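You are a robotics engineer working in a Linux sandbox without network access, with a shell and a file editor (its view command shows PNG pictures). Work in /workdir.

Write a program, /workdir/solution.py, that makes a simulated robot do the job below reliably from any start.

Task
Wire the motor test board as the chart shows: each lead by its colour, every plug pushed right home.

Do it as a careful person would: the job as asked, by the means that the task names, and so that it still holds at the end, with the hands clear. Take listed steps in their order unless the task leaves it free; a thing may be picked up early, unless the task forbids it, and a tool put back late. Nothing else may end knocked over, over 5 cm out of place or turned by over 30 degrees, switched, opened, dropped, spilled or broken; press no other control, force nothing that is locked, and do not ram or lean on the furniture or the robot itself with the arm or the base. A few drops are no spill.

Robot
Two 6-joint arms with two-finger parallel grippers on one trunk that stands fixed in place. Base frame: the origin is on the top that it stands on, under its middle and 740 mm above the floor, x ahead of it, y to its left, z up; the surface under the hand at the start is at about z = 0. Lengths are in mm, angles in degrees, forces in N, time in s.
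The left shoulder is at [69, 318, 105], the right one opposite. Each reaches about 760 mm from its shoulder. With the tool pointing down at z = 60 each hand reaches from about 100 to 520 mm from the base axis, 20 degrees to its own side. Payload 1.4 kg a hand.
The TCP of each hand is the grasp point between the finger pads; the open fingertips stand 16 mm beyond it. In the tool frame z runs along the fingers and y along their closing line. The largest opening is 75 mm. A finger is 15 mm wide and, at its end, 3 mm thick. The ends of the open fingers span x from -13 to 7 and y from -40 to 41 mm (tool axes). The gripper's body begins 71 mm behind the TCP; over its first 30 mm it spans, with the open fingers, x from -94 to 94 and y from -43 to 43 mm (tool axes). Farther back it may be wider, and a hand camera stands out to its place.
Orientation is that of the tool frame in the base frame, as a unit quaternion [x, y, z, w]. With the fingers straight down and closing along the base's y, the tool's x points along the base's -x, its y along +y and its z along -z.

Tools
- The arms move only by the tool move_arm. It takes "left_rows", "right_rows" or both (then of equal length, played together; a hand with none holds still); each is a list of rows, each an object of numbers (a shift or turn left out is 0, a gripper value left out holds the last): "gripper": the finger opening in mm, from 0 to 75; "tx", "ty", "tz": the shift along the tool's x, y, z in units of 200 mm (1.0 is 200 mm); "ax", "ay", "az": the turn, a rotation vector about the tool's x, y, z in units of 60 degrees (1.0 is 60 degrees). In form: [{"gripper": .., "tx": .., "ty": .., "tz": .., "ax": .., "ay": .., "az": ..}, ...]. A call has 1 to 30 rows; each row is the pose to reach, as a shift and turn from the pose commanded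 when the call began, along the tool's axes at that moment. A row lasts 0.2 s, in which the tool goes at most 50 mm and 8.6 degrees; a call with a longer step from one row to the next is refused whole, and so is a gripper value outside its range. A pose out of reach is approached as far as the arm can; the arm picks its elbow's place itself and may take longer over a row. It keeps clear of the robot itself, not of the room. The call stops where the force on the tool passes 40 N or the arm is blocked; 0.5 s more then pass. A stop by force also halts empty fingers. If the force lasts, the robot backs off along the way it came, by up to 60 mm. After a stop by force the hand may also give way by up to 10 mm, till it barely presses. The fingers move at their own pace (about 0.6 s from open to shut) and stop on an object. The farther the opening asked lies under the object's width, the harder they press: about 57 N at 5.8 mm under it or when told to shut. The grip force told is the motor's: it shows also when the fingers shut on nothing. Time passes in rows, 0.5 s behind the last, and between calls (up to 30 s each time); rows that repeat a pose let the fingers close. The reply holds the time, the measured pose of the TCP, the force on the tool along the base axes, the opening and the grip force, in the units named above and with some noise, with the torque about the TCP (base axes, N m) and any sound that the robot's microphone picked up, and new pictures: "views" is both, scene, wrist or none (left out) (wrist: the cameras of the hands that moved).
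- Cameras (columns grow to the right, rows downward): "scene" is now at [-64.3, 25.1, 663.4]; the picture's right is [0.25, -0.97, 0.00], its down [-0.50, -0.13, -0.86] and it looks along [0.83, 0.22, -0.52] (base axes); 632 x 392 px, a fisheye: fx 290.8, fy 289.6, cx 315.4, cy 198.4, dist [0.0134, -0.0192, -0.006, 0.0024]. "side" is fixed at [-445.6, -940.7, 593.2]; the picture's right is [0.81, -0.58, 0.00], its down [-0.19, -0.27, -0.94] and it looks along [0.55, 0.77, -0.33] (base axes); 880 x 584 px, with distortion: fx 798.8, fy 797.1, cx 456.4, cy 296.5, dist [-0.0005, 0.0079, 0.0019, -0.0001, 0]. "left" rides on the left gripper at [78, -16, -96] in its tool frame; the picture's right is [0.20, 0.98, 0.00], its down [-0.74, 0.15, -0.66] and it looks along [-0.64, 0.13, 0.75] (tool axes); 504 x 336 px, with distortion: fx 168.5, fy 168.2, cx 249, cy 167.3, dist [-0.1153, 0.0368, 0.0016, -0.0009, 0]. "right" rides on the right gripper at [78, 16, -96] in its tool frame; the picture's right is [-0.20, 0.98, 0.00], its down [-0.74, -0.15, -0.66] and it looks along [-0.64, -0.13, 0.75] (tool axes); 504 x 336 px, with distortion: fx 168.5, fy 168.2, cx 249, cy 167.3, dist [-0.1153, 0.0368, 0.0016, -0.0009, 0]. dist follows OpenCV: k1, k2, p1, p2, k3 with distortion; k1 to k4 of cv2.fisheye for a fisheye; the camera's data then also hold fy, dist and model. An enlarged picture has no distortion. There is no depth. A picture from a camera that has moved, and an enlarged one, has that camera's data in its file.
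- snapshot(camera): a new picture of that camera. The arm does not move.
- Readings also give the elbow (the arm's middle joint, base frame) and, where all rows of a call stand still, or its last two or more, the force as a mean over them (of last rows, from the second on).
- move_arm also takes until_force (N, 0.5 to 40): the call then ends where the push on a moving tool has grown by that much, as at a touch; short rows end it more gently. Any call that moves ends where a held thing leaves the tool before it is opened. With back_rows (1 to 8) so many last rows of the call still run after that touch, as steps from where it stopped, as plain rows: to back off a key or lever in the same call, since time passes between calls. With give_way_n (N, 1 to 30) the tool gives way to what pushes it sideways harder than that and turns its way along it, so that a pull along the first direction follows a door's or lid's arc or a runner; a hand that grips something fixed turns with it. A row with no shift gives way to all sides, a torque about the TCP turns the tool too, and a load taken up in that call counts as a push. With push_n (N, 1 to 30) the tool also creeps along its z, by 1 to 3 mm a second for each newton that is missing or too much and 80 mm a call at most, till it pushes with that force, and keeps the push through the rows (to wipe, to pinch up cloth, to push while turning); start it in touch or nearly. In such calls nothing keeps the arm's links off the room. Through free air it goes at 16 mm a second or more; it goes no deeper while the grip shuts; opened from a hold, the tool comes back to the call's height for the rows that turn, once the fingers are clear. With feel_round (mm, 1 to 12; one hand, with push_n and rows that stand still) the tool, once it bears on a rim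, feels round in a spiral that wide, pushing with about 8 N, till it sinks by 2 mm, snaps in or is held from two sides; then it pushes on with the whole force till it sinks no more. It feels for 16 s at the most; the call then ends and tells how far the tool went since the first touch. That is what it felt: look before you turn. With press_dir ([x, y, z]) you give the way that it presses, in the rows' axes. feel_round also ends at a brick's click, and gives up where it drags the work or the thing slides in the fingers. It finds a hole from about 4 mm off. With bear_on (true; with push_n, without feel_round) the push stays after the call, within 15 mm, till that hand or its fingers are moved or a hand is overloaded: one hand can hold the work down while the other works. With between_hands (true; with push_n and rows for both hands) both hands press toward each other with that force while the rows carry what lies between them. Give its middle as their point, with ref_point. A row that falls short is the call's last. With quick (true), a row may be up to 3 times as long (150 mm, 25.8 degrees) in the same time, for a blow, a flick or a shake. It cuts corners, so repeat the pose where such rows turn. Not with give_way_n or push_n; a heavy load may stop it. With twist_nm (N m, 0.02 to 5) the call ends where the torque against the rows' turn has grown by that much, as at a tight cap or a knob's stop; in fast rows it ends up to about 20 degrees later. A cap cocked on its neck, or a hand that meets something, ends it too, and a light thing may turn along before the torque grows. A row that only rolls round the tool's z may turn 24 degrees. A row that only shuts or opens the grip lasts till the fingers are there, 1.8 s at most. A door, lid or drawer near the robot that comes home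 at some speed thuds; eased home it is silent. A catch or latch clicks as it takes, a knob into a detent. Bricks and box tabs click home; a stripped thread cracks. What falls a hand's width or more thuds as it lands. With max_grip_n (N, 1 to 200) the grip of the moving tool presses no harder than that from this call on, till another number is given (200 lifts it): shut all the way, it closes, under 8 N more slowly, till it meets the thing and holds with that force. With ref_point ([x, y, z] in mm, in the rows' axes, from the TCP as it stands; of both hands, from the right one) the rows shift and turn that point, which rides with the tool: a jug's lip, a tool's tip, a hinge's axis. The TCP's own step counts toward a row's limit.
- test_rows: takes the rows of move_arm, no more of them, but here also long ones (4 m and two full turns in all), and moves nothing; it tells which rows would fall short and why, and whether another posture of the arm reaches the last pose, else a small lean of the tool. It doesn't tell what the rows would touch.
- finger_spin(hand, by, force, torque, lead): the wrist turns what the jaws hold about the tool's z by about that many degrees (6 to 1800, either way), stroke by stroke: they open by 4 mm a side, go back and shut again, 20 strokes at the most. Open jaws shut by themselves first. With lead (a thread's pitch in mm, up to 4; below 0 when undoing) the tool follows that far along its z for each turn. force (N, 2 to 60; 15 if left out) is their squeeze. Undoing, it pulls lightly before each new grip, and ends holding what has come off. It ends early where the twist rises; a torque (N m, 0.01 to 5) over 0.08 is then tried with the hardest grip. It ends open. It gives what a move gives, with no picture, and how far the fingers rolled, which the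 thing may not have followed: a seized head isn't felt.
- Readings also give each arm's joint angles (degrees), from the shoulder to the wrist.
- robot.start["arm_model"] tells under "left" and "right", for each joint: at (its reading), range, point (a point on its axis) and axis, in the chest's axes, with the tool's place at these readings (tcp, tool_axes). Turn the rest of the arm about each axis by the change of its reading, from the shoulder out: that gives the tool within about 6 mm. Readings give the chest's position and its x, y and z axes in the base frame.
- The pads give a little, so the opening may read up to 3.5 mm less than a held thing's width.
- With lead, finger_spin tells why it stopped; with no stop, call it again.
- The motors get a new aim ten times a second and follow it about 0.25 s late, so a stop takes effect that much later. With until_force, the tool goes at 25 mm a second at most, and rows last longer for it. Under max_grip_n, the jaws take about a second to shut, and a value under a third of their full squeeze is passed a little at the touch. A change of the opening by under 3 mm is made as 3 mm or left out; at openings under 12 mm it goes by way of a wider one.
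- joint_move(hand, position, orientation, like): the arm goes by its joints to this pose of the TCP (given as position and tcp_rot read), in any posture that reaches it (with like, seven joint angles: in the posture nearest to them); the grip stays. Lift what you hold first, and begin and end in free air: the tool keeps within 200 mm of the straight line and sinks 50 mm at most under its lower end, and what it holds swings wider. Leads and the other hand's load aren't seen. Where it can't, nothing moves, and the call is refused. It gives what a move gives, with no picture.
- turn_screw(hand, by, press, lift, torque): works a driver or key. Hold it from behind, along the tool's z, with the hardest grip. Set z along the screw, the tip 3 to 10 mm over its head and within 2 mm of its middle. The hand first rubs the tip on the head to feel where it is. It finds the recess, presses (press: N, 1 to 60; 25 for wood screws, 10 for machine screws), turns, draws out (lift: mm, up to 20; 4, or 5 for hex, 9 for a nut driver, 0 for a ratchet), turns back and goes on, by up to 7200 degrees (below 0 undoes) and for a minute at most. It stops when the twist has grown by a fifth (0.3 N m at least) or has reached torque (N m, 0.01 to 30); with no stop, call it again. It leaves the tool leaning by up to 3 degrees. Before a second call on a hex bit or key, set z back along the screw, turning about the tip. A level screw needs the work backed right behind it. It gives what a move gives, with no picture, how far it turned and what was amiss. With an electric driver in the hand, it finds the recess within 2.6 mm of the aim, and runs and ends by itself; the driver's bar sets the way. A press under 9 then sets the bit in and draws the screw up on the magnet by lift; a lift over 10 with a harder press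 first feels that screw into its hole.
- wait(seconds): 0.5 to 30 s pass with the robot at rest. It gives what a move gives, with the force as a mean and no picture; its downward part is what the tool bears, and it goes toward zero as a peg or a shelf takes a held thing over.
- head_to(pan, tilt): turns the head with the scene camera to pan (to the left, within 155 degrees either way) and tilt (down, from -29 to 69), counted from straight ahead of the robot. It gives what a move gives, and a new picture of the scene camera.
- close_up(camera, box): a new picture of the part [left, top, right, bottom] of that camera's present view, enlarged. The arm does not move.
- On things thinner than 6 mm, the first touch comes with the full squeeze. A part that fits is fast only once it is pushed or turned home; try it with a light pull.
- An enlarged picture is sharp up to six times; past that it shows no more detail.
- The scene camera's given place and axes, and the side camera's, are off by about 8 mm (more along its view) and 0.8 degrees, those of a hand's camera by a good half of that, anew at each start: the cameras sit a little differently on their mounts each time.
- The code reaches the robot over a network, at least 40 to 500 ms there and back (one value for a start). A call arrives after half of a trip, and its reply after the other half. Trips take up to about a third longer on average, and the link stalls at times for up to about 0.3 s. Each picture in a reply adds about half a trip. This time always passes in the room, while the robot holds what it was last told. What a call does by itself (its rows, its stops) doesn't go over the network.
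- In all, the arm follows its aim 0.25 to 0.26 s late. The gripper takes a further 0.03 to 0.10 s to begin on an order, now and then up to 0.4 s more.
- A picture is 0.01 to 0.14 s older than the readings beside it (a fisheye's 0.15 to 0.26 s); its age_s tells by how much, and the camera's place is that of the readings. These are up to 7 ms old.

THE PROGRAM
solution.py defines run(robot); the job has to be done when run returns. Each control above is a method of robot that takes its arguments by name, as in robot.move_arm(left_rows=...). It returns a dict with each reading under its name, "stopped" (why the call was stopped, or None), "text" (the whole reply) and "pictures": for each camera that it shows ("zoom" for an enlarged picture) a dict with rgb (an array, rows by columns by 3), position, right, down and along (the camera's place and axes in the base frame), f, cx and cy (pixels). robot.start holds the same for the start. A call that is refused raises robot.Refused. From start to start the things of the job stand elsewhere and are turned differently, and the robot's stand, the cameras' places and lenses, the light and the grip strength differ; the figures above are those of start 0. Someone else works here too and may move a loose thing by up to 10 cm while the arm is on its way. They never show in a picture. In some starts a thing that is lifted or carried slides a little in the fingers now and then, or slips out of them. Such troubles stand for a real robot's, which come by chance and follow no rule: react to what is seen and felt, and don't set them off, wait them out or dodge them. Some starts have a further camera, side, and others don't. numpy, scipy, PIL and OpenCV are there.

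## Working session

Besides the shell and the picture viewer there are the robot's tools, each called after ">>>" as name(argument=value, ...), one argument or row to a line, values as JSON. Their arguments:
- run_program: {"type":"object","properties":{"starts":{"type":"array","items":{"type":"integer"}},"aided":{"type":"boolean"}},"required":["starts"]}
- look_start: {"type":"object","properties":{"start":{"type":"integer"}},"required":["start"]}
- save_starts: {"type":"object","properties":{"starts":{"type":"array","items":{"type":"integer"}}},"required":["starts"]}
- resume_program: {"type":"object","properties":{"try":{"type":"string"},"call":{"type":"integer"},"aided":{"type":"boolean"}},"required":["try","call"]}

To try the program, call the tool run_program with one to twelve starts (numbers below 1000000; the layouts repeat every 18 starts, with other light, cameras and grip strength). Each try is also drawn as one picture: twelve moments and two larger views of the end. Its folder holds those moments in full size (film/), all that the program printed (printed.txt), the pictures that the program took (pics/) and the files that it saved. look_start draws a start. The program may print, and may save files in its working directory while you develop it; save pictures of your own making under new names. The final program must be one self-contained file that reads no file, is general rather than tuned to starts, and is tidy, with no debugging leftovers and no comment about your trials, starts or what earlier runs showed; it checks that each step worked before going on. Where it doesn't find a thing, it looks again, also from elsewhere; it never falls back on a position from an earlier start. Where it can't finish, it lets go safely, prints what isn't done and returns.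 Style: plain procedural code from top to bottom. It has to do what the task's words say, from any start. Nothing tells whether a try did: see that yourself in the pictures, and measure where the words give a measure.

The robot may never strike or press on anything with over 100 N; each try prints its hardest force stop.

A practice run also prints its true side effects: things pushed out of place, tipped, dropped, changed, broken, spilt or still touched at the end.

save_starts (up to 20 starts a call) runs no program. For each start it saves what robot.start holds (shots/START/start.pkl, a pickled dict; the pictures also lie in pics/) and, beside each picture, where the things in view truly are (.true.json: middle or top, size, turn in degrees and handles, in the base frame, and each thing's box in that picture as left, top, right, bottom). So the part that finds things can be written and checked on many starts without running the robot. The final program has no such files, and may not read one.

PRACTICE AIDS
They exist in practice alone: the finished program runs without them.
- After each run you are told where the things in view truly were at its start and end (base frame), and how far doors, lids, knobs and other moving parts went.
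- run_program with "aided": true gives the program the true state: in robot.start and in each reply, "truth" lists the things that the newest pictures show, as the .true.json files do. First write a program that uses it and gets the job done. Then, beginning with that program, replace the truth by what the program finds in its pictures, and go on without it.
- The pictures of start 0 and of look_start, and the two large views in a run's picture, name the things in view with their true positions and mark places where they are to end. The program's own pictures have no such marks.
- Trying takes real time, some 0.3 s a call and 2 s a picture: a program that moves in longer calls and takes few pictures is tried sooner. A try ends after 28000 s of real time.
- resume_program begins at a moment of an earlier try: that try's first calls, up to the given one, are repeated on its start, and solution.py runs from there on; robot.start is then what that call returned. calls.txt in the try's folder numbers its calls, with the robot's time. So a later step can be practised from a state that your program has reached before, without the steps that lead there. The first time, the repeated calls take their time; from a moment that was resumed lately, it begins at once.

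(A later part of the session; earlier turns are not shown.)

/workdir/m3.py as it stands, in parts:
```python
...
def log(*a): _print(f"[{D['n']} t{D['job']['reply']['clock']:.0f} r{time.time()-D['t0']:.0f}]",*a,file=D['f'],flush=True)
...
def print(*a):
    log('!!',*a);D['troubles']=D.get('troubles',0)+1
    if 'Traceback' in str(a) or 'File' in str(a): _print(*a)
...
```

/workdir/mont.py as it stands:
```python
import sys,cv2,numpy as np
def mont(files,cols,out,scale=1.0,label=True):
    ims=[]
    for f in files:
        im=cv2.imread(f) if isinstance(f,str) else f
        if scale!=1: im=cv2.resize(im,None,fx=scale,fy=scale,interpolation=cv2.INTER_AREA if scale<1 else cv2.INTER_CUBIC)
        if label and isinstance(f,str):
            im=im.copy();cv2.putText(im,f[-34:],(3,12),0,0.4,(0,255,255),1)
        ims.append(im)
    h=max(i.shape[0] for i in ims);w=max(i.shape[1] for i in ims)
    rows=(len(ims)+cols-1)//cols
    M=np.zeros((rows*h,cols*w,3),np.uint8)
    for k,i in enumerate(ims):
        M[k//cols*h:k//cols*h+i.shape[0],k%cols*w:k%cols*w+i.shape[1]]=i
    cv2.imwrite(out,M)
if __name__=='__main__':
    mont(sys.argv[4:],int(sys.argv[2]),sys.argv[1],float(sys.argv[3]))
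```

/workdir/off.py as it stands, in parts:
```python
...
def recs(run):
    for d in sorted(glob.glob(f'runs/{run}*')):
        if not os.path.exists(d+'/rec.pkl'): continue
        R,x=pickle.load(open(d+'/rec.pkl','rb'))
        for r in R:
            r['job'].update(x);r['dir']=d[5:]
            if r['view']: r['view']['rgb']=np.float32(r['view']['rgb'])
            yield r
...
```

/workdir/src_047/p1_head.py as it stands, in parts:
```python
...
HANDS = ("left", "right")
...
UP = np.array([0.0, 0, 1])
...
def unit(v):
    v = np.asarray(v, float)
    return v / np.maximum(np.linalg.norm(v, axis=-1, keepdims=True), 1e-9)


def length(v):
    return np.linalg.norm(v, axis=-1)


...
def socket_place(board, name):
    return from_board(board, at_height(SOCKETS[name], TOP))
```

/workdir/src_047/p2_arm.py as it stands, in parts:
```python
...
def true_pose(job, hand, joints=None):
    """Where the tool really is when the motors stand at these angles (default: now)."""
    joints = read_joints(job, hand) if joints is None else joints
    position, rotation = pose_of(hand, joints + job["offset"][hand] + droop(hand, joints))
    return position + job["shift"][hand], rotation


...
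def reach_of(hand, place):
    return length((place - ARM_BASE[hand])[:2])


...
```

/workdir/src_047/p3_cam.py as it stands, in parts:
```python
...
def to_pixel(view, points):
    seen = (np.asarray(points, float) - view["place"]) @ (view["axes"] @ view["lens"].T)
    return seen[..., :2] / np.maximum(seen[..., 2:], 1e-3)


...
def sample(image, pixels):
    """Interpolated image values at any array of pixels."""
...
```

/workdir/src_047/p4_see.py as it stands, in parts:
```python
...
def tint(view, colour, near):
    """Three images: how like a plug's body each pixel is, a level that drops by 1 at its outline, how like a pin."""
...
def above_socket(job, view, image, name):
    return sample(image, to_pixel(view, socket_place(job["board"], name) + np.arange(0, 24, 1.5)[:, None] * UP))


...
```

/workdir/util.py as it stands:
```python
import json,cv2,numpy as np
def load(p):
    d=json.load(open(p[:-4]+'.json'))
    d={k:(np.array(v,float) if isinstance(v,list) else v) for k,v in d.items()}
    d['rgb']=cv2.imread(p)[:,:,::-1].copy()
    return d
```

```bash
cd /workdir && cat src/p4_see.py
```

```text
# ---------------------------------------------------------------- chart and room

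def hue_saturation_value(rgb):
    return np.moveaxis(cv2.cvtColor(np.float32(rgb) + 1, cv2.COLOR_RGB2HSV), -1, 0)


def four_corners(points):
    """Corners of a four-sided patch of pixels, clockwise from its top left."""
    hull = cv2.convexHull(np.float32(points))
    corners = cv2.approxPolyN(hull, 4).reshape(4, 2)
    return corners[np.argsort(heading((corners - corners.mean(0)).T))]


def colour_name(rgb, paper):
    hue, saturation, value = hue_saturation_value([[rgb / paper * 200]]).ravel()
    if saturation > 0.45 and value > 65:
        return min(HUES, key=lambda name: abs(wrap(hue - HUES[name])))
    return "black" if value < 90 else "white" if value > 206 else None


def read_chart(job, view):
    """The two sockets of each colour and the foot of the sheet, or None if the picture does not tell."""
    hue, saturation, value = hue_saturation_value(cv2.GaussianBlur(view["rgb"], (0, 0), 0.7))
    green = (np.abs(hue - 115) < 35) & (saturation > 0.12) & (saturation < 0.4) & (value > 50)
    green = ndimage.binary_opening(green, np.ones((3, 3)))
    labels, count = ndimage.label(ndimage.binary_dilation(green, iterations=6))
    near, far, right, left, _ = BLOCKS[0]
    drawn = np.float32([[far, left], [far, right], [near, right], [near, left]])
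    for label in range(1, count + 1):
        pixels = np.argwhere(green & (labels == label))[:, ::-1]
        if len(pixels) < 1200 or length(to_board(job["board"], on_level(view, pixels.mean(0), TOP))) < 120:
            continue
        plan = cv2.getPerspectiveTransform(drawn, four_corners(pixels))

        def colour_at(spots):
            return np.median(sample(view["rgb"], cv2.perspectiveTransform(spots[None], plan)[0]), 0)

        paper = colour_at(np.array([[x, y] for x in (-30, 10, 50) for y in (-160, 135, 160)], float))
        wiring = {}
        for name, spot in SOCKETS.items():
            wiring.setdefault(colour_name(colour_at(spot + 2.5 * circle(12)), paper), []).append(name)
        if None not in wiring and all(len(ends) == 2 for ends in wiring.values()):
            return wiring, on_level(view, cv2.perspectiveTransform(SHEET[None, 2:], plan)[0], 0)
    return None


def find_chart(job):
    """Read the wiring off the chart and note the chart as something to keep clear of."""
    for y, radius in ((-140, 270), (-140, 200), (0, 400), (200, 300), (-400, 300)):
        reading = read_chart(job, look_from_head(job, from_board(job["board"], [260, y, 140]), radius))
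        if reading:
            job["wiring"], foot = reading
            x, y, _ = to_board(job["board"], foot).T
            job["chart"] = (job["board"], (x.mean(), x.mean() + 200, y.min(), y.max(), 340))
            return
    raise Trouble("the chart cannot be read")


def table_edge(view, azimuth, nearest):
    """The clearest long step from dark table to light wall in about that direction: (normal, distance)."""
    light = np.log(cv2.GaussianBlur(view["rgb"][..., 2], (0, 0), 1) + 8)
    distances, best = np.arange(nearest, nearest + 700, 4.0), (-np.inf, None, None)
    for normal in direction(azimuth + np.arange(-8, 8.1, 0.5)):
        points = distances[:, None, None] * normal + np.arange(-1000, 1000, 10)[:, None] * np.cross(UP, normal)
        step = sample(light, to_pixel(view, points + 14 * normal)) - sample(light, to_pixel(view, points - 8 * normal))
        votes = ((ramp(step, 0.15, 0.5) - ramp(step, -0.15, -0.5)) * in_picture(view, points, 5)).sum(1)
        if votes.max() > best[0]:
            best = (votes.max(), normal, distances[votes.argmax()])
    return best[1:]


def note_heaps(job, view):
    """Enter wide, strongly coloured things such as cloths in the map of heights (5 mm cells)."""
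    grid = level_grid((-100, -1000), (900, 1000), 5, 0)
    hue, saturation, _ = hue_saturation_value(sample(view["rgb"], to_pixel(view, grid)))
    heap = ndimage.binary_opening((saturation > 0.58) & in_picture(view, grid), iterations=3)
    heap = ndimage.binary_fill_holes(ndimage.binary_closing(heap, iterations=3))
    job["heaps"] = np.maximum(job["heaps"], np.minimum(7 * ndimage.distance_transform_edt(heap), 130))


def heap_height(job, points):
    return ndimage.map_coordinates(job["heaps"], np.moveaxis((points[..., :2] + [100, 1000]) / 5, -1, 0), order=1)


def ground(job, points):
    """Height of the table, the board or a block under each point."""
    x, y, _ = np.moveaxis(to_board(job["board"], at_height(points, 0))[..., None], -2, 0)
    x0, x1, y0, y1, top = np.array([PLATE, *BLOCKS, *MOTORS]).T
    return (top * ((x > x0) & (x < x1) & (y > y0) & (y < y1))).max(-1)


def outside_boxes(frame, boxes, points):
    """How far each point is from the nearest of some boxes, which stand in a frame like the board's."""
    x0, x1, y0, y1, top = np.array(boxes).T
    x, y, z = np.moveaxis(to_board(frame, points)[..., None], -2, 0)
    return np.max([x0 - x, x - x1, y0 - y, y - y1, z - top], 0).min(-1)


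def room_around(job, points):
    """How far each point is from the table and everything known to stand on or around it."""
    plugs = [(x - 7, x + 7, y - 7, y + 7, TOP + 45) for x, y in map(SOCKETS.get, job["seated"])]
    gaps = [outside_boxes(job["board"], [PLATE, *BLOCKS, *MOTORS, *plugs], points)]
    if job["chart"]:
        gaps.append(outside_boxes(job["chart"][0], job["chart"][1:], points))
    gaps.append(points[..., 2] - heap_height(job, points))
    gaps += [distance - points @ normal for normal, distance in job["walls"]]
    gaps += [np.maximum(length(points[..., :2] - base[:2]) - 60, points[..., 2] - 170) for base in ARM_BASE.values()]
    gaps.append(length(points[..., :2]) - 60)
    return np.min(gaps, 0)


def gripper_points(hand, gap):
    """Points on the fingers, the housing and the camera, in the tool's frame."""
    fingers = [(x, side * min(gap / 2 + 3 + 30 * part, 47), 16 - 88 * part)
               for part in (0, 0.07, 0.14, 0.2, 0.35, 0.5, 0.65, 0.8, 1) for side in (-1, 1)
               for x in np.linspace(7, -4 - 86 * part, 6)]
    housing = itertools.product((-88, -44, 0), (-42, 0, 42), (-75, -130, -200))
    camera = itertools.product((74, 102), MIRROR[hand] * np.array([0, 15, 30]), (-96, -124))
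    bracket = itertools.product((20, 40, 58), (-15, 0, 15), (-92,))
    return np.array([*fingers, *housing, *camera, *bracket], float)


def clear(job, hand, pose, gap, margin):
    """Whether the gripper keeps a margin at a pose; toward the fingertips the margin shrinks to nothing."""
    outline = gripper_points(hand, gap)
    points = pose[0] + outline @ pose[1].T
    shoulder, elbow, wrist = chain(hand, joints_of(hand, pose))[1][1:4]
    room = np.minimum(room_around(job, points), length(points[:, None] - np.linspace(shoulder, elbow, 8)).min(1) - 42)
    return (reach_of(hand, pose[0]) > 135 and min(reach_of(other_hand(hand), wrist), length(wrist[:2]) + 45) > 185 + margin
            and (room > np.minimum(margin, 0.38 * (16 - outline[:, 2])) - 1.5).all())


def find_heaps(job):
    """Map the heaps on both sides of the board; returns the view to the left."""
    x, y, _ = job["board"]
    job["heaps"] = np.zeros_like(job["heaps"])
    for place in ([x + 80, y - 420, 0], [x + 130, y + 400, 0]):
        view = look_from_head(job, np.array(place), 380)
        note_heaps(job, view)
    return view


def survey(job):
    """Find what the arms have to keep clear of: the chart, the walls and any heaps on the table."""
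    find_chart(job)
    view = find_heaps(job)
    job["walls"] = [table_edge(view, 90, job["board"][1] + 400), table_edge(view, 0, job["board"][0] + 300)]


# ---------------------------------------------------------------- travelling

def raised(job, hand, pose, height, reach=None):
    """Motor angles above a pose, or moved in or out to a reach; the tool leans outward if it has to."""
    outward, z = unit(at_height(pose[0] - ARM_BASE[hand], 0)), max(height, pose[0][2])
    reach, lean = max(reach or reach_of(hand, pose[0]), min(NEAREST, 90 + 0.7 * z)), 0
    for _ in range(60):
        place = at_height(ARM_BASE[hand] + reach * outward, z)
        joints = motor_angles(job, hand, (place, turn(lean * np.cross(outward, UP)) @ pose[1]))
        if joints[3] > JOINT_MAX[3] - 1:
            lean += 3
        elif joints[2] < JOINT_MIN[2]:
            reach -= 10
        else:
            break
    return np.clip(joints, JOINT_MIN, JOINT_MAX)


def travel_height(job, start, end):
    """A short way is taken directly; a long one above the board, or above the arches of the leads on it."""
    if length((end - start)[:2]) < 70:
        return 0
    way = np.linspace(start, end, 20)[:, :2]
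    return 190 if any(length(way - socket_place(job["board"], name)[:2]).min() < 150 for name in job["seated"]) else 130


def on_tether(job, route):
    """A route drawn in so far that the held lead stays slack, if its other end is plugged in."""
    if job["tether"] is None:
        return route
    ways = np.array([position for position, _ in route]) - job["tether"]
    reach = np.maximum(np.linspace(*length(ways[[0, -1]]), len(ways)), SLACK_LEAD)
    ways *= np.minimum(reach / length(ways), 1)[:, None]
    return [(job["tether"] + way, rotation) for way, (_, rotation) in zip(ways, route)]


def travel(job, hand, pose, height=None, hanging=0, **options):
    """Go to a pose through free air: up, round whatever is in the way of the hand or its load, and down."""
    start, gap, routes = true_pose(job, hand), opening(job, hand), []
    height = height or max(travel_height(job, start[0], pose[0]), start[0][2], pose[0][2])
    unavoidable = 2.0 * sum(not clear(job, hand, end, gap, 25) for end in (start, pose))
    for first, last in ((None, None), (None, 380), (380, None), (240, 240), (300, 300), (380, 380)):
        stops = [raised(job, hand, end, height, reach)
                 for end, reach in ((start, None), (start, first), (pose, last), (pose, None))]
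        across = [true_pose(job, hand, stops[0])]
        for here, there in zip(stops, stops[1:]):
            count = int(np.ceil(np.abs((there - here) / JOINT_STEP).max()))
            across += [true_pose(job, hand, joints) for joints in np.linspace(here, there, count + 1)[1:]]
        route = on_tether(job, line(start, across[0], 40) + across[1:] + line(across[-1], pose, 40))
        faults = sum(1 + 5 * (not clear(job, hand, each, gap, 3)) for each in route
                     if not clear(job, hand, each, gap, 25))
        if hanging:
            faults += 0.1 * (room_around(job, np.array([each[0] for each in across]) - hanging * UP) < 70).sum()
        routes.append((faults + 0.05 * len(route), route))
        if faults <= unavoidable:
            break
    move(job, hand, min(routes, key=lambda route: route[0])[1], step=49, **options)


def park(job, hand, stance=STANCES[0]):
    azimuth, radius = -MIRROR[hand] * stance[0], stance[1]
    pose = (at_height(ARM_BASE[hand] + radius * direction(azimuth), 160), tool_rotation(azimuth, 10))
    if length(true_pose(job, hand)[0] - pose[0]) > 40:
        travel(job, hand, pose)


# ---------------------------------------------------------------- finding plugs

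def tint(view, colour, near):
    """Three images: how like a plug's body each pixel is, a level that drops by 1 at its outline, how like a pin."""
    rgb = cv2.GaussianBlur(view["rgb"], (0, 0), 0.6)
    hue, saturation, value = hue_saturation_value(rgb)
    cell = max(1.0, 2 * view["lens"][0, 0] / length(near - view["place"]))
    coarse = cv2.resize(np.uint8(np.minimum(rgb, 255)), None, fx=1 / cell, fy=1 / cell, interpolation=cv2.INTER_AREA)
    wide = cv2.morphologyEx(coarse.max(2), cv2.MORPH_OPEN, cv2.getStructuringElement(cv2.MORPH_ELLIPSE, (11, 11)))
    lighter = value / (cv2.resize(np.maximum(cv2.medianBlur(coarse.max(2), 25), wide), value.shape[::-1]) + 1.0)
    glint = ramp(lighter, 1.15, 1.8) * ramp(saturation, 0.28, 0.16)
    if colour in HUES:
        width, pale, full = TINTS[colour]
        level = body = (ramp(np.abs(wrap(hue - HUES[colour])), width, width - 7)
                        * ramp(saturation, pale, full) * ramp(value, 12, 30))
    elif colour == "white":
        level = body = ramp(lighter, 1.1, 1.5) * ramp(saturation, 0.24, 0.14)
    else:
        # Black is neutral, whereas the table is brownish and the board bluish, in the shade too.
        warmth = cv2.GaussianBlur(np.log((rgb[..., 0] + 3) / (rgb[..., 2] + 3)), (0, 0), 0.6)
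        warmth -= np.median(np.r_[TABLE_WARMTH, warmth[np.abs(warmth - TABLE_WARMTH) < 0.13]]) - TABLE_WARMTH
        neutral = ramp(np.abs(warmth - 0.04), 0.18, 0.09) * ramp(saturation, 0.3, 0.2)
        body = neutral * ramp(lighter, 1.3, 0.9)
        level = neutral - 1.5 * np.log(value + 8)
        glint = np.maximum(glint, neutral * ramp(lighter, 0.7, 1.1))
    glint = cv2.dilate(np.float32(glint), np.ones((int(cell) | 1,) * 2, np.uint8))
    return np.float32(np.dstack([body, level, cv2.GaussianBlur(glint, (0, 0), cell / 3)]))


def outline_score(view, image, middles, ways, edge):
    """How well a tint fills the outlines of plugs, probed edge mm to either side, and glints at their pins."""
    rays = unit(middles - view["place"])
    sides = unit(np.cross(ways, rays))
    forward = np.cross(rays, sides)
    bulge = forward * np.abs((ways * rays).sum(-1, keepdims=True))
    # A probe is (along the plug, to its side, round its end, straight on).
    inner = [(-7, 0, 0, 0), (0, 0, 0, 0), (7, 0, 0, 0), (-24, 0, 0, 0)]
    outer = [(0, -11, 0, 0), (0, 11, 0, 0), (PIN_END, 0, 0, 6), (PIN_END, 0, 0, 3)]
    for side in (-1, 1):
        for along in (-21.5, -19, -9, -5, -1, 3, 7, 11):
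            radius = np.interp(along, PLUG_ALONG, PLUG_RADIUS)
            inner.append((along, side * max(radius - edge, 0), 0, 0))
            outer.append((along, side * (radius + edge), 0, 0))
        for along, out, end in ((SHOULDER, 3.6, 1), (SHOULDER, 4.6, 1), (-12.5, 4.8, -1)):
            rim = end * np.sqrt(BODY_RADIUS ** 2 - out ** 2)
            inner.append((along, side * (out - edge / 2), rim, -end * edge))
            outer.append((along, side * (out + edge / 2), rim, end * edge))
    pin = [(19, 0, 0, 0), (21, 0, 0, 0), (20, -8, 0, 0), (20, 8, 0, 0), (PIN_END, 0, 0, 6)]
    points = middles[:, None] + np.array(inner + outer + pin) @ np.stack([ways, sides, bulge, forward], 1)
    body, level, glint = np.moveaxis(sample(image, to_pixel(view, points)), -1, 0)
    steps = np.clip(level[:, :len(inner)] - level[:, len(inner):-len(pin)], -1, in_picture(view, points[:, :len(inner)]))
    filled = steps.mean(1) * ramp(body[:, :len(inner)].mean(1), 0, 0.5) * ramp(length(bulge), 1, 0.85)
    return filled * (0.6 + 0.5 * (glint[:, -5:-3].mean(1) - glint[:, -3:].mean(1)))


def in_sight(job, view, points):
    """Whether no arm, seated plug or chart stands between a camera and each point."""
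    things = [(socket_place(job["board"], name) + z * UP, 9 * (name in job["seated"]))
              for name in SOCKETS for z in (5, 15, 25, 35)]
    for hand in HANDS:
        pose = true_pose(job, hand)
        if length(pose[0] - view["place"]) < 160:
            continue
        joints = np.vstack([at_height(ARM_BASE[hand], 0), chain(hand, read_joints(job, hand))[1][1:5], pose[0]])
        for ends, radii in zip(zip(joints, joints[1:]), ((70, 55), (46, 50), (50, 35), (35, 35), (55, 25))):
            things += zip(np.linspace(*ends, 10), np.linspace(*radii, 10))
    middles, radii = map(np.array, zip(*things))
    misses = length(np.cross(unit(points - view["place"])[:, None], middles - view["place"]))
    frame, (front, _, right, left, _) = job["chart"]
    eye, spots = to_board(frame, view["place"]), to_board(frame, points)
    crossing = eye[1] + (spots[:, 1] - eye[1]) * (front - eye[0]) / np.maximum(spots[:, 0] - eye[0], 1)
    return (misses > radii).all(1) & ~((spots[:, 0] > front + 15) & (crossing > right + 15) & (crossing < left - 15))


def best_of(score, start, spread, rounds=9, count=200):
    """Parameters near start with the highest score, by narrowing random search."""
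    random = np.random.default_rng(0)
    best, spread = np.array(start, float), np.array(spread, float)
    for _ in range(rounds):
        trials = best + spread * random.normal(size=(count, len(best))) * (random.random((count, len(best))) < 0.6)
        trials[0] = best
        scores = score(trials)
        best, spread = trials[scores.argmax()], spread * 0.72
    return best, scores.max()


def lying_plugs(job, parameters):
    """Plugs from rows of (x, y, azimuth, elevation), each resting on what is under it."""
    ways = direction(parameters[:, 2], parameters[:, 3])
    along = np.array([-22.5, -17, -11, -5, 1, 7, 13.5, 18, 22.5])
    under = ground(job, parameters[:, None, :2] + along[:, None] * ways[:, None, :2])
    rest = (under + np.interp(along, PLUG_ALONG, PLUG_RADIUS) - along * ways[:, 2:]).max(1)
    return np.c_[parameters[:, :2], rest], ways


def fit_lying_plug(job, view, image, start, edges):
    """Refine a lying plug in a tint; where the picture leaves a choice, it lies low, and not with its pin up."""
    spread = np.array([4, 4, 10, 10.0])
    for edge in edges:
        def score(parameters):
            middles, ways = lying_plugs(job, parameters)
            odd = 0.008 * (middles[:, 2] - ground(job, middles)) + np.maximum(-0.04 * ways[:, 2], 0.3 * ways[:, 2])
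            return outline_score(view, image, middles, ways, edge) - odd

        start, _ = best_of(score, start, spread)
        spread /= 2.5
    middles, ways = lying_plugs(job, start[None])
    return (middles[0], ways[0]), outline_score(view, image, middles, ways, edges[-1])[0]


def doubt(job, plug, colour):
    """What to take off a fit, since edges, lettering and motors can look like a black or white plug."""
    near = [outside_boxes(job["board"], boxes, at_height(plug[0], 0)) < 12 for boxes in (BLOCKS, MOTORS)]
    return 0 if colour in HUES else 0.1 + max(0.08 * near[0], 0.22 * near[1])


def distinct_plugs(fits, least):
    """Those fits that are clear enough and no repeat of a better one, the clearest first."""
    plugs = []
    for plug, quality in sorted(fits, key=lambda fit: -fit[1]):
        if quality > least and all(length(plug[0] - other[0]) > 14 for other, _ in plugs):
            plugs.append((plug, quality))
    return plugs


def find_plugs(job, view, colour, near, radius):
    """The loose plugs of a colour that a picture shows around a place, the clearest first."""
    image = tint(view, colour, near)
    grid = level_grid(near - radius, near + radius, 2, 0)
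    grid[..., 2] = ground(job, grid) + BODY_RADIUS
    plan = sample(image, to_pixel(view, grid))[..., 0] * in_picture(view, grid)
    blob = cv2.GaussianBlur(plan, (0, 0), 2) - 0.7 * cv2.GaussianBlur(plan, (0, 0), 8)
    peaks = (blob == ndimage.maximum_filter(blob, 5)) & (blob > 0.33)
    peaks[peaks] = (room_around(job, grid[peaks] + 40 * UP) > 0) & in_sight(job, view, grid[peaks])
    fine = np.clip(1.4 * length(near - view["place"]) / view["lens"][0, 0], 0.8, 1.8)
    found = []
    for spot in grid[peaks][np.argsort(-blob[peaks])[:40]]:
        trials = np.array([[*(spot + shift * direction(azimuth))[:2], azimuth, 0]
                           for azimuth in range(0, 360, 10) for shift in (-7, -2, 3)])
        scores = outline_score(view, image, at_height(trials, spot[2]), direction(trials[:, 2]), 2.5)
        if scores.max() > 0.25:
            start = trials[scores.argmax()]
            fits = [fit_lying_plug(job, view, image, start + [0, 0, flip, 0], (2.2, fine)) for flip in (0, 180)]
            plug, quality = max(fits, key=lambda fit: fit[1])
            found.append((plug, quality - doubt(job, plug, colour)))
    return distinct_plugs(found, 0.38)


def stereo_score(views, images, middles, ways, edge):
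    """The outline score over two views; where they leave a choice, a plug's pin does not point up."""
    fits = [outline_score(view, image, middles, ways, edge) for view, image in zip(views, images)]
    return np.mean(fits, 0) - 0.2 * np.maximum(ways[:, 2] - 0.1, 0)


def fit_plug_in_space(views, images, plug):
    """Refine a plug in two views; returns it and how well it fits."""
    ray = unit(plug[0] - np.mean([view["place"] for view in views], 0))
    side = unit(np.cross(plug[1], ray))
    shifts = np.array([4 * np.cross(ray, side), 1.5 * side, 5 * ray])
    leans = np.array([0.13 * side, 0.3 * np.cross(plug[1], side)])

    def plugs(changes):
        return plug[0] + changes[:, :3] @ shifts, unit(plug[1] + changes[:, 3:] @ leans)

    fine, best = np.clip(1.4 * length(plug[0] - views[0]["place"]) / views[0]["lens"][0, 0], 0.8, 1.8), np.zeros(5)
    for edge, spread in ((2.2, 1), (fine, 0.5), (fine / 2, 0.2)):
        best, _ = best_of(lambda changes: stereo_score(views, images, *plugs(changes), edge), best, [spread] * 5, 6, 100)
    middles, ways = plugs(best[None])
    return (middles[0], ways[0]), stereo_score(views, images, middles, ways, fine)[0]


def triangulate_plugs(job, views, colour, near, radius):
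    """The loose plugs of a colour that two pictures show around a place, however they lie, lean or hang."""
    images = [tint(view, colour, near) for view in views]
    grid = np.array([level_grid(near - radius, near + radius, 2.5, z) for z in range(0, 80, 3)])
    solid = np.min([sample(image, to_pixel(view, grid))[..., 0] * in_picture(view, grid)
                    for view, image in zip(views, images)], 0)
    blob = ndimage.gaussian_filter(solid, (0, 1.6, 1.6)) - 0.7 * ndimage.gaussian_filter(solid, (0, 6.4, 6.4))
    peaks = (blob == ndimage.maximum_filter(blob, (7, 5, 5))) & (blob > 0.3)
    peaks[peaks] = (grid[peaks][:, 2] > ground(job, grid[peaks]) - 16) & (room_around(job, grid[peaks] + 40 * UP) > 0)
    trials = np.array(list(itertools.product(range(0, 360, 12), (20, 0, -20, -40, -60, -75), (-8, -3, 2, 7), (-3, 0, 3))))
    ways = direction(trials[:, 0], trials[:, 1])
    shifts = trials[:, 2:3] * ways + trials[:, 3:] * direction(trials[:, 0] + 90)
    starts = []
    for spot in grid[peaks][np.argsort(-blob[peaks])[:radius // 6]]:
        scores = stereo_score(views, images, spot + shifts, ways, 2.8)
        for _ in range(4):
            best = scores.argmax()
            starts.append((scores[best], (spot + shifts[best], ways[best])))
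            scores[(ways @ ways[best] > 0.8) & (length(shifts - shifts[best]) < 7)] = -1
    starts.sort(key=lambda start: -start[0])
    found = []
    for (middle, way), quality in (fit_plug_in_space(views, images, plug) for score, plug in starts[:30] if score > 0.2):
        if in_sight(job, views[-1], middle[None])[0]:
            lowest = ground(job, ball(middle, 5)).min() + BODY_RADIUS - 1
            plug = (at_height(middle, max(middle[2], lowest)), way)
            found.append((plug, quality - doubt(job, plug, colour)))
    return distinct_plugs(found, 0.3)


def look_closely(job, hand, colour, pose, near, radius):
    """Take a hand to a pose and find the plugs round a place. Only the wrist rolls between the two pictures."""
    joints, roll = motor_angles(job, hand, pose), np.eye(6)[5]
    asides = [true_pose(job, hand, joints + angle * roll) for angle in (32, -32, 20, -20)
              if abs(joints[5] + angle) < JOINT_MAX[5]]
    travel(job, hand, max(asides, key=lambda aside: clear(job, hand, aside, 40, 15)), grip=40)
    area = near + ball(0, radius) * [1, 1, 0.4]
    settle(job, hand)
    first = look_from_hand(job, hand, area)
    drive(job, hand, [np.r_[job["command"][hand][:5], joints[5]]])
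    call(job, "wait", seconds=0.5)
    return triangulate_plugs(job, [first, look_from_hand(job, hand, area)], colour, near, radius)


# ---------------------------------------------------------------- watching the board

def look_at_board(job):
    """The head's view of the board, and an image of it in which shade counts for less than colour."""
    view = look_from_head(job, from_board(job["board"], [20, 0, TOP]), 250)
    image = cv2.GaussianBlur(np.log(view["rgb"] + 15), (0, 0), 1.2)
    return view, image - np.float32(0.6) * image.mean(2, keepdims=True)


def remember_board(job):
    """Note what the board looks like, point by point, and what shows where plugs will stand."""
    view, image = look_at_board(job)
    points = level_grid((PLATE[0] - 9, PLATE[2] - 9), (PLATE[1] + 9, PLATE[3] + 9), 4, 0).reshape(-1, 3)
    points += np.random.default_rng(0).uniform(-2, 2, points.shape)
    points[:, 2] = ground(job, from_board(job["board"], points))
    job["looks"] = points, sample(image, to_pixel(view, from_board(job["board"], points)))
    job["empty looks"] = {name: above_socket(job, view, image, name) for name in SOCKETS}


def above_socket(job, view, image, name):
    return sample(image, to_pixel(view, socket_place(job["board"], name) + np.arange(0, 24, 1.5)[:, None] * UP))


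def track_board(job):
    """Follow the board if it has been shifted; returns the head's view and image of it."""
    view, image = look_at_board(job)
    board = job["board"]
    for every, spread, rounds, count in ((13, [60, 60, 10], 11, 200), (1, [1.5, 1.5, 0.5], 6, 50)):
        points, colours = (each[::every] for each in job["looks"])

        def likeness(boards):
            seen = sample(image, to_pixel(view, np.array([from_board(each, points) for each in boards])))
            return 1 - ramp(length(seen - colours), 0, 0.25).mean(1)

        board, _ = best_of(likeness, board, spread, rounds, count)
    before, after = likeness([job["board"], board])
    if after > max(before + 0.01, 0.3) and length((board - job["board"]) * [1, 1, 2]) > 1.5:
        job["board"] = board
    return view, image


def inspect(job):
    """With the hands out of the way, see where the board is and whether a plug has come out again."""
    for hand in HANDS:
        park(job, hand)
    view, image = track_board(job)
    for name, colour in list(job["seated"].items()):
        if np.median(length(above_socket(job, view, image, name) - job["empty looks"][name])) < 0.07:
            print(f"{colour} lead: the plug has come out of socket {name}")
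            del job["seated"][name]
```

```bash
cd /workdir && cat m3.py m7.py; cat old/p6_cloth.py; cat ed.py; wc -l src/*.py dbg.py
```

```text
def hook(name,after=None,before=None):
    f=globals()[name]
    def g(*a,**k):
        if before: before(*a,**k)
        r=f(*a,**k)
        if after: after(r,*a,**k)
        return r
    globals()[name]=g
def B(job,p): return to_board(job['board'],p).round().astype(int)
def f1(x): return round(float(x),1)
_print=print
def log(*a): _print(f"[{D['n']} t{D['job']['reply']['clock']:.0f} r{time.time()-D['t0']:.0f}]",*a,file=D['f'],flush=True)
class Enough(BaseException): pass
def print(*a):
    log('!!',*a);D['troubles']=D.get('troubles',0)+1
    if 'Traceback' in str(a) or 'File' in str(a): _print(*a)
def tr(job): return [(B(job,t['centre']).tolist(),t.get('tilt')) for t in true_plugs(D['c'])]
def begin(job,c,s):
    D.update(c=c);call(job,'wait',seconds=.5);save(job,f"job{D['n']}");log('==',c,empty_sockets(job,c),'stuck'*s)
    if D.get('troubles',0)>=TROUBLES or time.time()-D['t0']>SECONDS: raise Enough
hook('solve_calibration',lambda r,job,s,t:log('cal',round(r,2),job['board'],list(t),[len(v) for v in s.values()]))
hook('next_plug',before=begin)
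hook('track_board',lambda r,job:(D['b'] is job['board'] or log('  board moved',job['board']-D['b']),rec('board',job,r[0])),lambda job:D.update(b=job['board']))
hook('pull_out',lambda r,job,h,n:log(' pulled',h,n,*D['steps']),lambda *a:D.update(steps=[]))
hook('set_grip',lambda r,job,h,o,force=200:o==0 and force==200 and traceback.extract_stack()[-3].name in('pick','pull_out') and log('  shut',opening(job,h),tool_point(true_pose(job,h),PAD)-D['aim']))
hook('free_hand',before=lambda job,c:log('  free',opening(job,job['busy']),*D.get('steps',[])))
hook('find_plugs',lambda r,job,v,c,near,rad:(rec('hand' if rad<100 else 'head',job,v,near=near,radius=rad,colour=c),log('  see',rad,[(B(job,p[0]).tolist(),round(heading(p[1])),round(float(q),2)) for p,q in r[:3]])))
def stereo(r,job,vs,c,near,rad):
    rec('hand',job,vs[1],near=near,radius=rad,colour=c,other=dict(vs[0],rgb=np.uint8(np.clip(vs[0]['rgb']+.5,0,255))))
    log('  ste',rad,[(B(job,p[0]).tolist(),round(heading(p[1])),round(np.degrees(np.arccos(-p[1][2]))),round(float(q),2)) for p,q in r[:3]],'T',[t for t in tr(job) if length(t[0]-B(job,near))<rad+20])
hook('triangulate_plugs',stereo)
def hang(r,job,h,pose,height=None,hanging=0,**k):
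    if hanging and HANG: rec('end',job,look_from_head(job,true_pose(job,h)[0]-100*UP,170))
HANG=0
hook('travel',hang)
hook('pick',lambda r,job,h,c,p,*a:log(' picked',h,hinge(r),round(held_angle(r)),opening(job,h)))
hook('put_down',lambda r,job,*a:log(' put down',B(job,job['last seen'][D['c']][0])))
hook('lay_other_plug',lambda r,job,*a:log(' laid',B(job,job['last seen'][D['c']][0])))
hook('look_at_held',lambda r,job,h,held:rec('held',job,r,hand=h,colour=D['c'],held=held))
hook('fit_held',lambda r,v,c,held,*a:log('  held',hinge(r[0]),f1(held_angle(r[0])),'exp',f1(held_angle(held)),round(float(r[1]),2),opening(D['job'],D['job']['busy']),tr(D['job'])))
def step(r,job,h,p):
    held,w=D['sw'];q=tool_point(true_pose(job,h),hinge(held))-w[0];D['steps'].append(f"{q@w[1]-PIN_RADIUS:.0f},{q[2]:.0f},{(job['command'][h]-read_joints(job,h))[3]:.1f},{opening(job,h)}")
hook('press_on',lambda *a:'swing' in [f.name for f in traceback.extract_stack()] and step(*a))
hook("swing",lambda r,job,h,held,w,b:log('  swung at',B(job,w[0]),round(heading(w[1])),*D['steps']),lambda job,h,held,w,b:D.update(sw=(held,w),steps=[]))
hook('socket_near',lambda r,v,g:D.update(sq=r[1]))
hook('touch_and_look',lambda r,job,h,held,c,v,s,az,side:log('  touch az',round(az),'hinge',hinge(r[0]),'socket off',(r[1]-s)[:2],round(D['sq'],2)))
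hook('come_down',lambda r,job,h,p,t,tol,b:D.update(aim=t) or tol<1 and log('  down',tool_point(true_pose(job,h),p)-t))
hook('pushing',lambda r,h,j,p,f:D['steps'].append(f"{TOP-tool_point(true_pose(D['job'],h),p)[2]:.1f}/{D['job']['reply'][h+'_ft_force'][2]:.0f}"))
hook('anchor',before=lambda job,h:log('  anchor',h,job['command'][h]-read_joints(job,h)))
hook('plan_grasp',lambda r,job,h,p,like=None:like and r[1] and log('  plan',h,round(r[0]),r[2],read_joints(job,h).round()))
hook('push_home',lambda r,job,h,held,az,s:log('  push',r,tool_point(true_pose(job,h),pin_end(held))-s,job['sounds'],*D['steps']),lambda *a:D.update(steps=[]))
def main(job):
    D['job']=job;D['f']=open('log.txt','w')
    try:
        if not job['wiring']: prepare(job)
        if 'looks' not in job: job['chart']=(job['board'],job['chart'][0]);[park(job,h) for h in HANDS];remember_board(job)
        for c in ORDER or lead_order(job): wire(job,c)
    except Enough: pass
    if holds_lead(job,job['busy']): let_go(job,job['busy'])
    inspect(job)
    rec('end',job,look_from_head(job,from_board(job['board'],[20,0,40]),230))
    _print(len(job['seated']),'seated',D.get('troubles',0),'troubles',round(time.time()-D['t0']),'s')
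ORDER=None;TROUBLES=4;SECONDS=1200
TROUBLES=12;SECONDS=2400

# ---------------------------------------------------------------- a lead caught in a cloth

def find_snag(job, plugs):
    """Where a lead runs into a cloth close behind one of its two plugs, or None."""
    behind = [middle - distance * unit(at_height(way, 0)) for distance in range(25, 76, 5) for middle, way in plugs]
    covered = [place for place in behind if heap_height(job, place[None])[0] > 0]
    return at_height(covered[0], 0) if covered and len(plugs) == 2 else None


def draw_out(job, hand, colour, plug):
    """Draw a plug along the table until it is within the other hand's reach."""
    pick(job, hand, colour, plug, 14)
    position, rotation = true_pose(job, hand)
    inward = heading(ARM_BASE[other_hand(hand)] - position)
    way = direction(inward + np.clip(wrap(heading(plug[1]) - inward), -22, 22))
    for _ in range(24):
        if reach_of(other_hand(hand), position) > FARTHEST:
            position = position + 10 * way
    move(job, hand, line(true_pose(job, hand), (position, rotation)) + [(position - 10 * UP, rotation)], step=12)
    let_go(job, hand)
    job["last seen"][colour] = [position]


def pull_free(job, hand, colour, plug, snag):
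    """Pull a lead out of a cloth while the other hand holds the cloth down beside the snag."""
    holder, tip = other_hand(hand), np.array([1.0, 0, 16])
    outward = unit(at_height(plug[1], 0))
    beside = unit(np.cross(UP, outward) * (np.cross(UP, outward) @ (snag - plug[0])))
    spot = snag - 35 * outward + 25 * beside
    rotation = tool_rotation(heading(spot - ARM_BASE[holder]), 14)
    pick(job, hand, colour, plug, 14)
    travel(job, holder, (spot + 60 * UP - rotation @ tip, rotation), grip=12)
    try:
        come_down(job, holder, tip, spot, 3, 4)
        drive(job, holder, [pushing(holder, read_joints(job, holder), tip, -20 * UP)], step=8)
        position, rotation = true_pose(job, hand)
        way = direction(heading(ARM_BASE[hand] - snag), 25)
        slide(job, hand, (snag + 260 * way, rotation), 20)
        for distance in range(280, 401, 15):
            slide(job, hand, (snag + distance * way, rotation), 20)
    finally:
        relax(job, hand)
        relax(job, holder)
        slide(job, holder, backed_off(true_pose(job, holder), 70), 15)
        park(job, holder)
import glob
def sub(old,new,count=1):
    hits=[f for f in sorted(glob.glob('/workdir/src/p*.py')) if old in open(f).read()]
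    assert len(hits)==1,(len(hits),old[:70])
    s=open(hits[0]).read();assert count==0 or s.count(old)==count,(s.count(old),old[:70])
    open(hits[0],'w').write(s.replace(old,new))
def put(code,after=None):
    """replace (or add after another) top-level functions"""
    import re
    for part in re.split(r'\n\n\n(?=def )',code.strip('\n')):
        name=re.match(r'def (\w+)',part).group(1)
        def find(n):
            for f in sorted(glob.glob('/workdir/src/p*.py')):
                s=open(f).read();m=re.search(r'^def '+n+r'\(.*?(?=\n\n\n\S|\n*\Z)',s,re.S|re.M)
                if m: return f,s,m
        hit=find(name)
        if hit: f,s,m=hit;s=s[:m.start()]+part+s[m.end():]
        else: f,s,m=find(after);s=s[:m.end()]+'\n\n\n'+part+s[m.end():]
        open(f,'w').write(s);after=name
def drop(name):
    import re
    for f in sorted(glob.glob('/workdir/src/p*.py')):
        s=open(f).read();open(f,'w').write(re.sub(r'^def '+name+r'\(.*?(\n\n\n(?=\S)|\n*\Z)','',s,flags=re.S|re.M))
  139 src/p1_head.py
  218 src/p2_arm.py
  346 src/p3_cam.py
  480 src/p4_see.py
  501 src/p5_job.py
  189 src/p9_run.py
   41 dbg.py
 1914 total
```

```bash
cd /workdir && cat dbg.py off.py | head -90; ls runs/047_start3 | head -20; grep -n "pop" runs/047_start3/calls.txt | head; grep -n "==\|!!" runs/047_start3/log.txt | cut -c1-140
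```

```text
# ======== development only
import pickle,time,traceback,glob,os
np.set_printoptions(precision=1,suppress=True,linewidth=200)
D={'steps':[],'n':0,'rec':[],'t0':time.time(),'log':[],'truth':[]}
_call=call
def call(job,control,**kw):
    t=time.time();D['n']+=1
    r=_call(job,control,**kw)
    if r.get('truth') and r.get('pictures'): D['truth']=r['truth']
    odd=[l for l in r['text'].split('\n') if l and not l.startswith(('left','right','chest','head','clock','Picture','picture','truth'))]
    D['log'].append((D['n'],control,round(time.time()-t,1),r.get('clock'),odd))
    odd=[o[:170] for o in odd if not o.startswith('stops so far')]
    if odd and control not in('close_up','head_to','snapshot'): log('   >>',odd,[f.name for f in traceback.extract_stack()[-7:-1] if f.name not in('g','drive','move')] if odd!=['heard: snap'] else '')
    return r
def state(job): return pickle.loads(pickle.dumps({k:v for k,v in job.items() if k not in('looks','robot','whole','heaps','reply','camera')}|{'reply':{k:v for k,v in job['reply'].items() if k!='pictures'}}))
def rec(kind,job,view=None,**kw):
    if view is not None: view=dict(view,rgb=np.uint8(np.clip(view['rgb']+.5,0,255)))
    D['rec'].append(dict(kind=kind,n=D['n'],view=view,truth=D['truth'],job=state(job),**kw))
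def true_plugs(colour,near=None):
    T=[t for t in D['truth'] if t['name']==colour+' plug']
    if near is not None: T.sort(key=lambda t:length(np.array(t['centre'])-near))
    return T
def say(job,*a): print(f"[{D['n']} t{job['reply']['clock']:.0f} r{time.time()-D['t0']:.0f}]",*a)
def save(job,name):
    pickle.dump(({k:v for k,v in job.items() if k!='robot'},D['n']),open(name+'.pkl','wb'))
def restore(robot):
    for f in sorted(glob.glob('/workdir/runs/*/job*.pkl'))[::-1]:
        job,n=pickle.load(open(f,'rb'))
        if all(np.allclose(job['reply'][h+k],robot.start[h+k],atol=a) for h in HANDS for k,a in(('_position',.35),('_joint angles',.11))) and abs(job['reply']['clock']-robot.start['clock'])<1.5:
            job={**new_job_keys(),**job,'robot':robot};D['n']=n;return job
def run(robot):
    job=new_job(robot) if robot.start['clock']<0.5 else restore(robot)
    try: main(job)
    except Exception: print(traceback.format_exc()[-300:])
    finally:
        pickle.dump((D['rec'],{k:job[k] for k in('heaps','camera')}),open('rec.pkl','wb'));pickle.dump(D['log'],open('log.pkl','wb'))
def new_job_keys():
    class R: start=pickle.load(open('/workdir/shots/0/start.pkl','rb'))
    return new_job(R)
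import glob,pickle,time,os,sys
exec(''.join(open(f).read() for f in sorted(glob.glob('src/p*.py'))))
from util import load
from mont import mont
np.set_printoptions(precision=1,suppress=True,linewidth=200)
def draw_plug(im,view,plug,col=(255,0,255)):
    m,w=plug;side=unit(np.cross(w,m-view['place']))
    P=np.vstack([m+PLUG_ALONG[:,None]*w+PLUG_RADIUS[:,None]*side,(m+PLUG_ALONG[:,None]*w-PLUG_RADIUS[:,None]*side)[::-1]])
    cv2.polylines(im,[np.int32(np.clip(to_pixel(view,P),-9999,9999)*16)],True,col,1,16,4)
def bgr(view): return np.uint8(np.clip(view['rgb'],0,255))[:,:,::-1].copy()
def recs(run):
    for d in sorted(glob.glob(f'runs/{run}*')):
        if not os.path.exists(d+'/rec.pkl'): continue
        R,x=pickle.load(open(d+'/rec.pkl','rb'))
        for r in R:
            r['job'].update(x);r['dir']=d[5:]
            if r['view']: r['view']['rgb']=np.float32(r['view']['rgb'])
            yield r
def tplugs(r,c): return [np.array(t['centre']) for t in r['truth'] if t['name']==c+' plug']

def draw_board(im,view,board):
    for x0,x1,y0,y1,z in [PLATE,*BLOCKS,*MOTORS]:
        P=from_board(board,np.array([[x0,y0,z],[x1,y0,z],[x1,y1,z],[x0,y1,z],[x0,y0,z]]));P=np.vstack([np.linspace(a,b,40) for a,b in zip(P,P[1:])])
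        for u in to_pixel(view,P)[in_picture(view,P)]: cv2.circle(im,tuple(np.int32(u)),1,(0,255,255),-1)
def crop(im,view,p,mm,size=336):
    u=to_pixel(view,p);k=size/2/(mm*view['lens'][0,0]/length(p-view['place']));return cv2.warpAffine(im,np.array([[k,0,size/2-k*u[0]],[0,k,size/2-k*u[1]]]),(size,size))
COLOURS=[*HUES,"white","black"]
calls.txt
film
film.png
job1022.pkl
job1091.pkl
job134.pkl
job192.pkl
job263.pkl
job325.pkl
job386.pkl
job426.pkl
job462.pkl
job490.pkl
job553.pkl
job584.pkl
job639.pkl
job699.pkl
job725.pkl
job749.pkl
job75.pkl
4:[75 t112 r76] == yellow ['B', '2'] 
21:[134 t190 r167] == yellow ['2'] 
36:[192 t262 r260] == green ['C', '3'] 
56:[263 t351 r374] == green ['3'] 
72:[325 t424 r474] == blue ['A', '1'] 
88:[386 t504 r590] == blue ['1'] 
97:[419 t549 r661] !! blue lead: stopped in row 1 (left hand): the held thing left the tool; the commanded pose is now the measured one
99:[426 t560 r671] == blue ['1'] 
108:[455 t616 r727] !! blue lead: stopped in row 1 (right hand): the force on the tool passed its limit at 40 N (the readings are from after
110:[462 t628 r738] == blue ['1'] 
118:[490 t673 r777] == blue ['1'] 
134:[553 t751 r953] == white ['D', '4'] 
145:[577 t779 r992] !! white lead: the fingers did not close on the plug alone
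147:[584 t792 r1004] == white ['D', '4'] 
162:[639 t870 r1167] == white ['4'] 
180:[699 t947 r1331] == black ['FUSE OUT', 'POWER'] 
188:[725 t997 r1397] == black ['FUSE OUT', 'POWER'] 
195:[749 t1037 r1438] == black ['FUSE OUT', 'POWER'] 
202:[775 t1079 r1481] == black ['FUSE OUT', 'POWER'] 
209:[799 t1120 r1523] == black ['FUSE OUT', 'POWER'] stuck
216:[822 t1160 r1564] == black ['FUSE OUT', 'POWER'] 
223:[845 t1203 r1606] == black ['FUSE OUT', 'POWER'] 
230:[868 t1249 r1655] == black ['FUSE OUT', 'POWER'] 
238:[892 t1292 r1711] !! black lead: the plug cannot be stood up
241:[901 t1311 r1731] == black ['FUSE OUT', 'POWER'] 
256:[960 t1389 r1862] == black ['POWER'] 
271:[1022 t1468 r1992] == red ['BATTERY', 'FUSE IN'] 
292:[1091 t1568 r2125] == red ['FUSE IN'] 
```

```bash
cd /workdir && cat > pops.py <<'E'
from off import *
def standing(job,view,name,colour):
    socket=socket_place(job['board'],name)
    body=tint(view,colour,socket)[...,0]
    side=unit(np.cross(UP,socket-view['place']))
    return max(sample(body[...,None],to_pixel(view,socket+a*side+np.arange(1,26,1.5)[:,None]*UP)).mean() for a in (-2,0,2))
ims=[]
for run in sys.argv[1:]:
  for r in recs(run):
    if r['kind']!='board' or not r['job']['seated']: continue
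    job=r['job'];v=r['view']
    if min(reach_of(h,true_pose(job,h)[0]) for h in HANDS)>250 or max(reach_of(h,true_pose(job,h)[0]) for h in HANDS)>250: continue
    image=cv2.GaussianBlur(np.log(v['rgb']+15),(0,0),1.2);image=image-np.float32(.6)*image.mean(2,keepdims=True)
    print(r['dir'][-3:],r['n'],' '.join(f"{n[:1] if len(n)<3 else n[-3:]}:{100*np.median(length(above_socket(job,v,image,n)-job['empty looks'][n])):.0f}/{100*standing(job,v,n,c):.0f}" for n,c in job['seated'].items()))
E
grep -n "^def sample" -A8 src/p3_cam.py; OMP_NUM_THREADS=1 python3 pops.py 047_start3 047_start5
```

```text
30:def sample(image, pixels):
31-    """Interpolated image values at any array of pixels."""
32-    count = pixels.size // 2
33-    grid = np.zeros((count // 1024 + 1, 1024, 2), np.float32)
34-    grid.reshape(-1, 2)[:count] = np.clip(pixels.reshape(-1, 2), -9, 9999)
35-    values = cv2.remap(image, grid, None, cv2.INTER_LINEAR, borderMode=cv2.BORDER_REPLICATE)
36-    return values.reshape(grid.size // 2, -1)[:count].reshape(pixels.shape[:-1] + image.shape[2:])
37-
38-
rt3 133 B:98/100
rt3 191 B:107/100 2:105/100
rt3 262 B:103/100 2:108/100 C:75/100
rt3 324 B:102/100 2:107/100 C:74/100 3:69/100
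rt3 385 B:101/100 2:106/100 C:75/100 3:72/100 A:97/100
rt3 425 B:100/100 2:108/100 C:74/100 3:70/100 A:98/100
rt3 461 B:41/67 2:105/100 C:74/100 3:69/100 A:99/100
rt3 489 B:48/72 2:106/100 C:75/100 3:71/100 A:97/100
rt3 552 B:51/71 2:106/100 C:75/100 3:73/100 A:98/100 1:86/100
rt3 583 B:50/72 2:106/100 C:74/100 3:71/100 A:97/100 1:85/100
rt3 638 B:48/71 2:108/100 C:74/100 3:69/100 A:100/100 1:85/100 D:19/10
rt3 698 B:47/70 2:106/100 C:75/100 3:69/100 A:100/100 1:86/100 D:19/6 4:13/44
rt3 724 B:46/70 2:105/100 C:77/100 3:72/100 A:98/100 1:85/100 D:19/6 4:12/43
rt3 748 B:46/68 2:106/100 C:77/100 3:70/100 A:98/100 1:85/100 D:19/5 4:13/43
rt3 774 B:46/69 2:103/100 C:76/100 3:70/100 A:100/100 1:84/100 D:19/5 4:13/44
rt3 798 B:45/69 2:107/100 C:78/100 3:73/100 A:97/100 1:85/100 D:19/3 4:12/46
rt3 821 B:45/70 2:107/100 C:75/100 3:71/100 A:99/100 1:84/100 D:19/6 4:13/45
rt3 844 B:45/69 2:102/100 C:77/100 3:71/100 A:98/100 1:84/100 D:20/5 4:13/44
rt3 867 B:44/69 2:107/100 C:76/100 3:71/100 A:98/100 1:84/100 D:19/4 4:12/46
rt3 900 B:45/68 2:104/100 C:76/100 3:71/100 A:98/100 1:84/100 D:20/5 4:12/45
rt3 959 B:46/68 2:106/100 C:76/100 3:69/100 A:99/100 1:84/100 D:19/5 4:14/43 OUT:97/96
rt3 1021 B:44/70 2:107/100 C:77/100 3:74/85 A:98/100 1:86/100 D:20/5 4:13/55 OUT:97/86 WER:93/98
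rt3 1090 B:45/70 2:103/100 C:75/100 3:72/85 A:98/100 1:85/100 D:19/7 4:12/56 OUT:99/83 WER:94/99 ERY:93/100
rt3 1141 B:47/70 2:105/100 C:76/100 3:71/89 A:98/100 1:86/100 D:19/8 4:12/57 OUT:97/84 WER:98/95 ERY:94/100  IN:105/100
rt5 156 B:106/100
rt5 222 B:112/100 2:115/100
rt5 250 B:116/100 2:114/100
rt5 297 B:113/100 2:115/100
rt5 359 B:113/100 2:114/100 C:76/100
rt5 412 B:114/100 2:113/100 C:77/100 3:68/100
rt5 474 B:114/100 2:115/100 C:77/100 3:68/100
rt5 530 B:116/100 2:116/100 C:76/100 3:68/100 A:98/100
rt5 588 B:118/100 2:113/100 C:77/100 3:68/100 A:98/100 1:86/100
rt5 616 B:123/100 2:110/100 C:75/100 3:67/100 A:98/100 1:86/100
rt5 675 B:122/100 2:114/100 C:76/100 3:67/100 A:97/100 1:87/100 D:22/16
rt5 708 B:121/100 2:114/100 C:75/100 3:68/100 A:99/100 1:87/100 D:23/17
rt5 766 B:123/100 2:114/100 C:77/100 3:69/100 A:98/100 1:86/100 D:23/14 4:16/48
rt5 802 B:126/100 2:112/100 C:77/100 3:68/100 A:97/100 1:86/100 D:23/18 4:15/44
rt5 862 B:120/100 2:115/100 C:77/100 3:69/100 A:98/100 1:85/100 D:22/14 4:15/42 OUT:101/100
rt5 882 B:119/0 2:110/100 C:48/0 3:87/0 A:32/0 1:95/100 D:23/13 4:15/100 OUT:104/100
rt5 917 B:118/100 2:117/100 C:76/100 3:69/100 A:98/100 1:87/100 D:23/19 4:16/72 OUT:98/100 WER:86/99
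rt5 930 B:120/100 2:117/100 C:75/100 3:70/100 A:98/100 1:87/100 D:23/19 4:17/75 OUT:101/100 WER:88/100
rt5 958 B:116/100 2:118/100 C:76/100 3:69/100 A:98/100 1:73/0 D:23/17 4:16/76 OUT:100/100 WER:87/100
rt5 976 B:118/100 2:117/100 C:76/100 3:69/100 A:98/100 1:83/66 D:23/18 4:16/74 OUT:98/100 WER:88/100
rt5 1002 B:117/100 2:56/7 C:74/100 3:68/100 A:98/100 1:89/0 D:23/17 4:16/75 OUT:101/100 WER:89/100
rt5 1036 B:118/100 2:116/100 C:76/100 3:69/100 A:97/100 1:87/100 D:22/18 4:16/73 OUT:99/100 WER:88/100 ERY:95/100
rt5 1082 B:121/100 2:115/100 C:75/100 3:70/100 A:99/100 1:86/100 D:23/22 4:16/70 OUT:100/100 WER:87/100 ERY:95/100
rt5 1120 B:121/100 2:115/100 C:76/100 3:69/100 A:105/100 1:80/79 D:23/17 4:15/70 OUT:99/100 WER:88/100 ERY:93/100
rt5 1146 B:124/100 2:59/0 C:75/100 3:68/100 A:99/100 1:73/0 D:22/19 4:15/70 OUT:98/100 WER:90/100 ERY:92/100
rt5 1182 B:123/100 2:117/100 C:76/100 3:68/100 A:99/100 1:81/78 D:22/19 4:15/68 OUT:100/100 WER:89/100 ERY:95/100  IN:105/100
```

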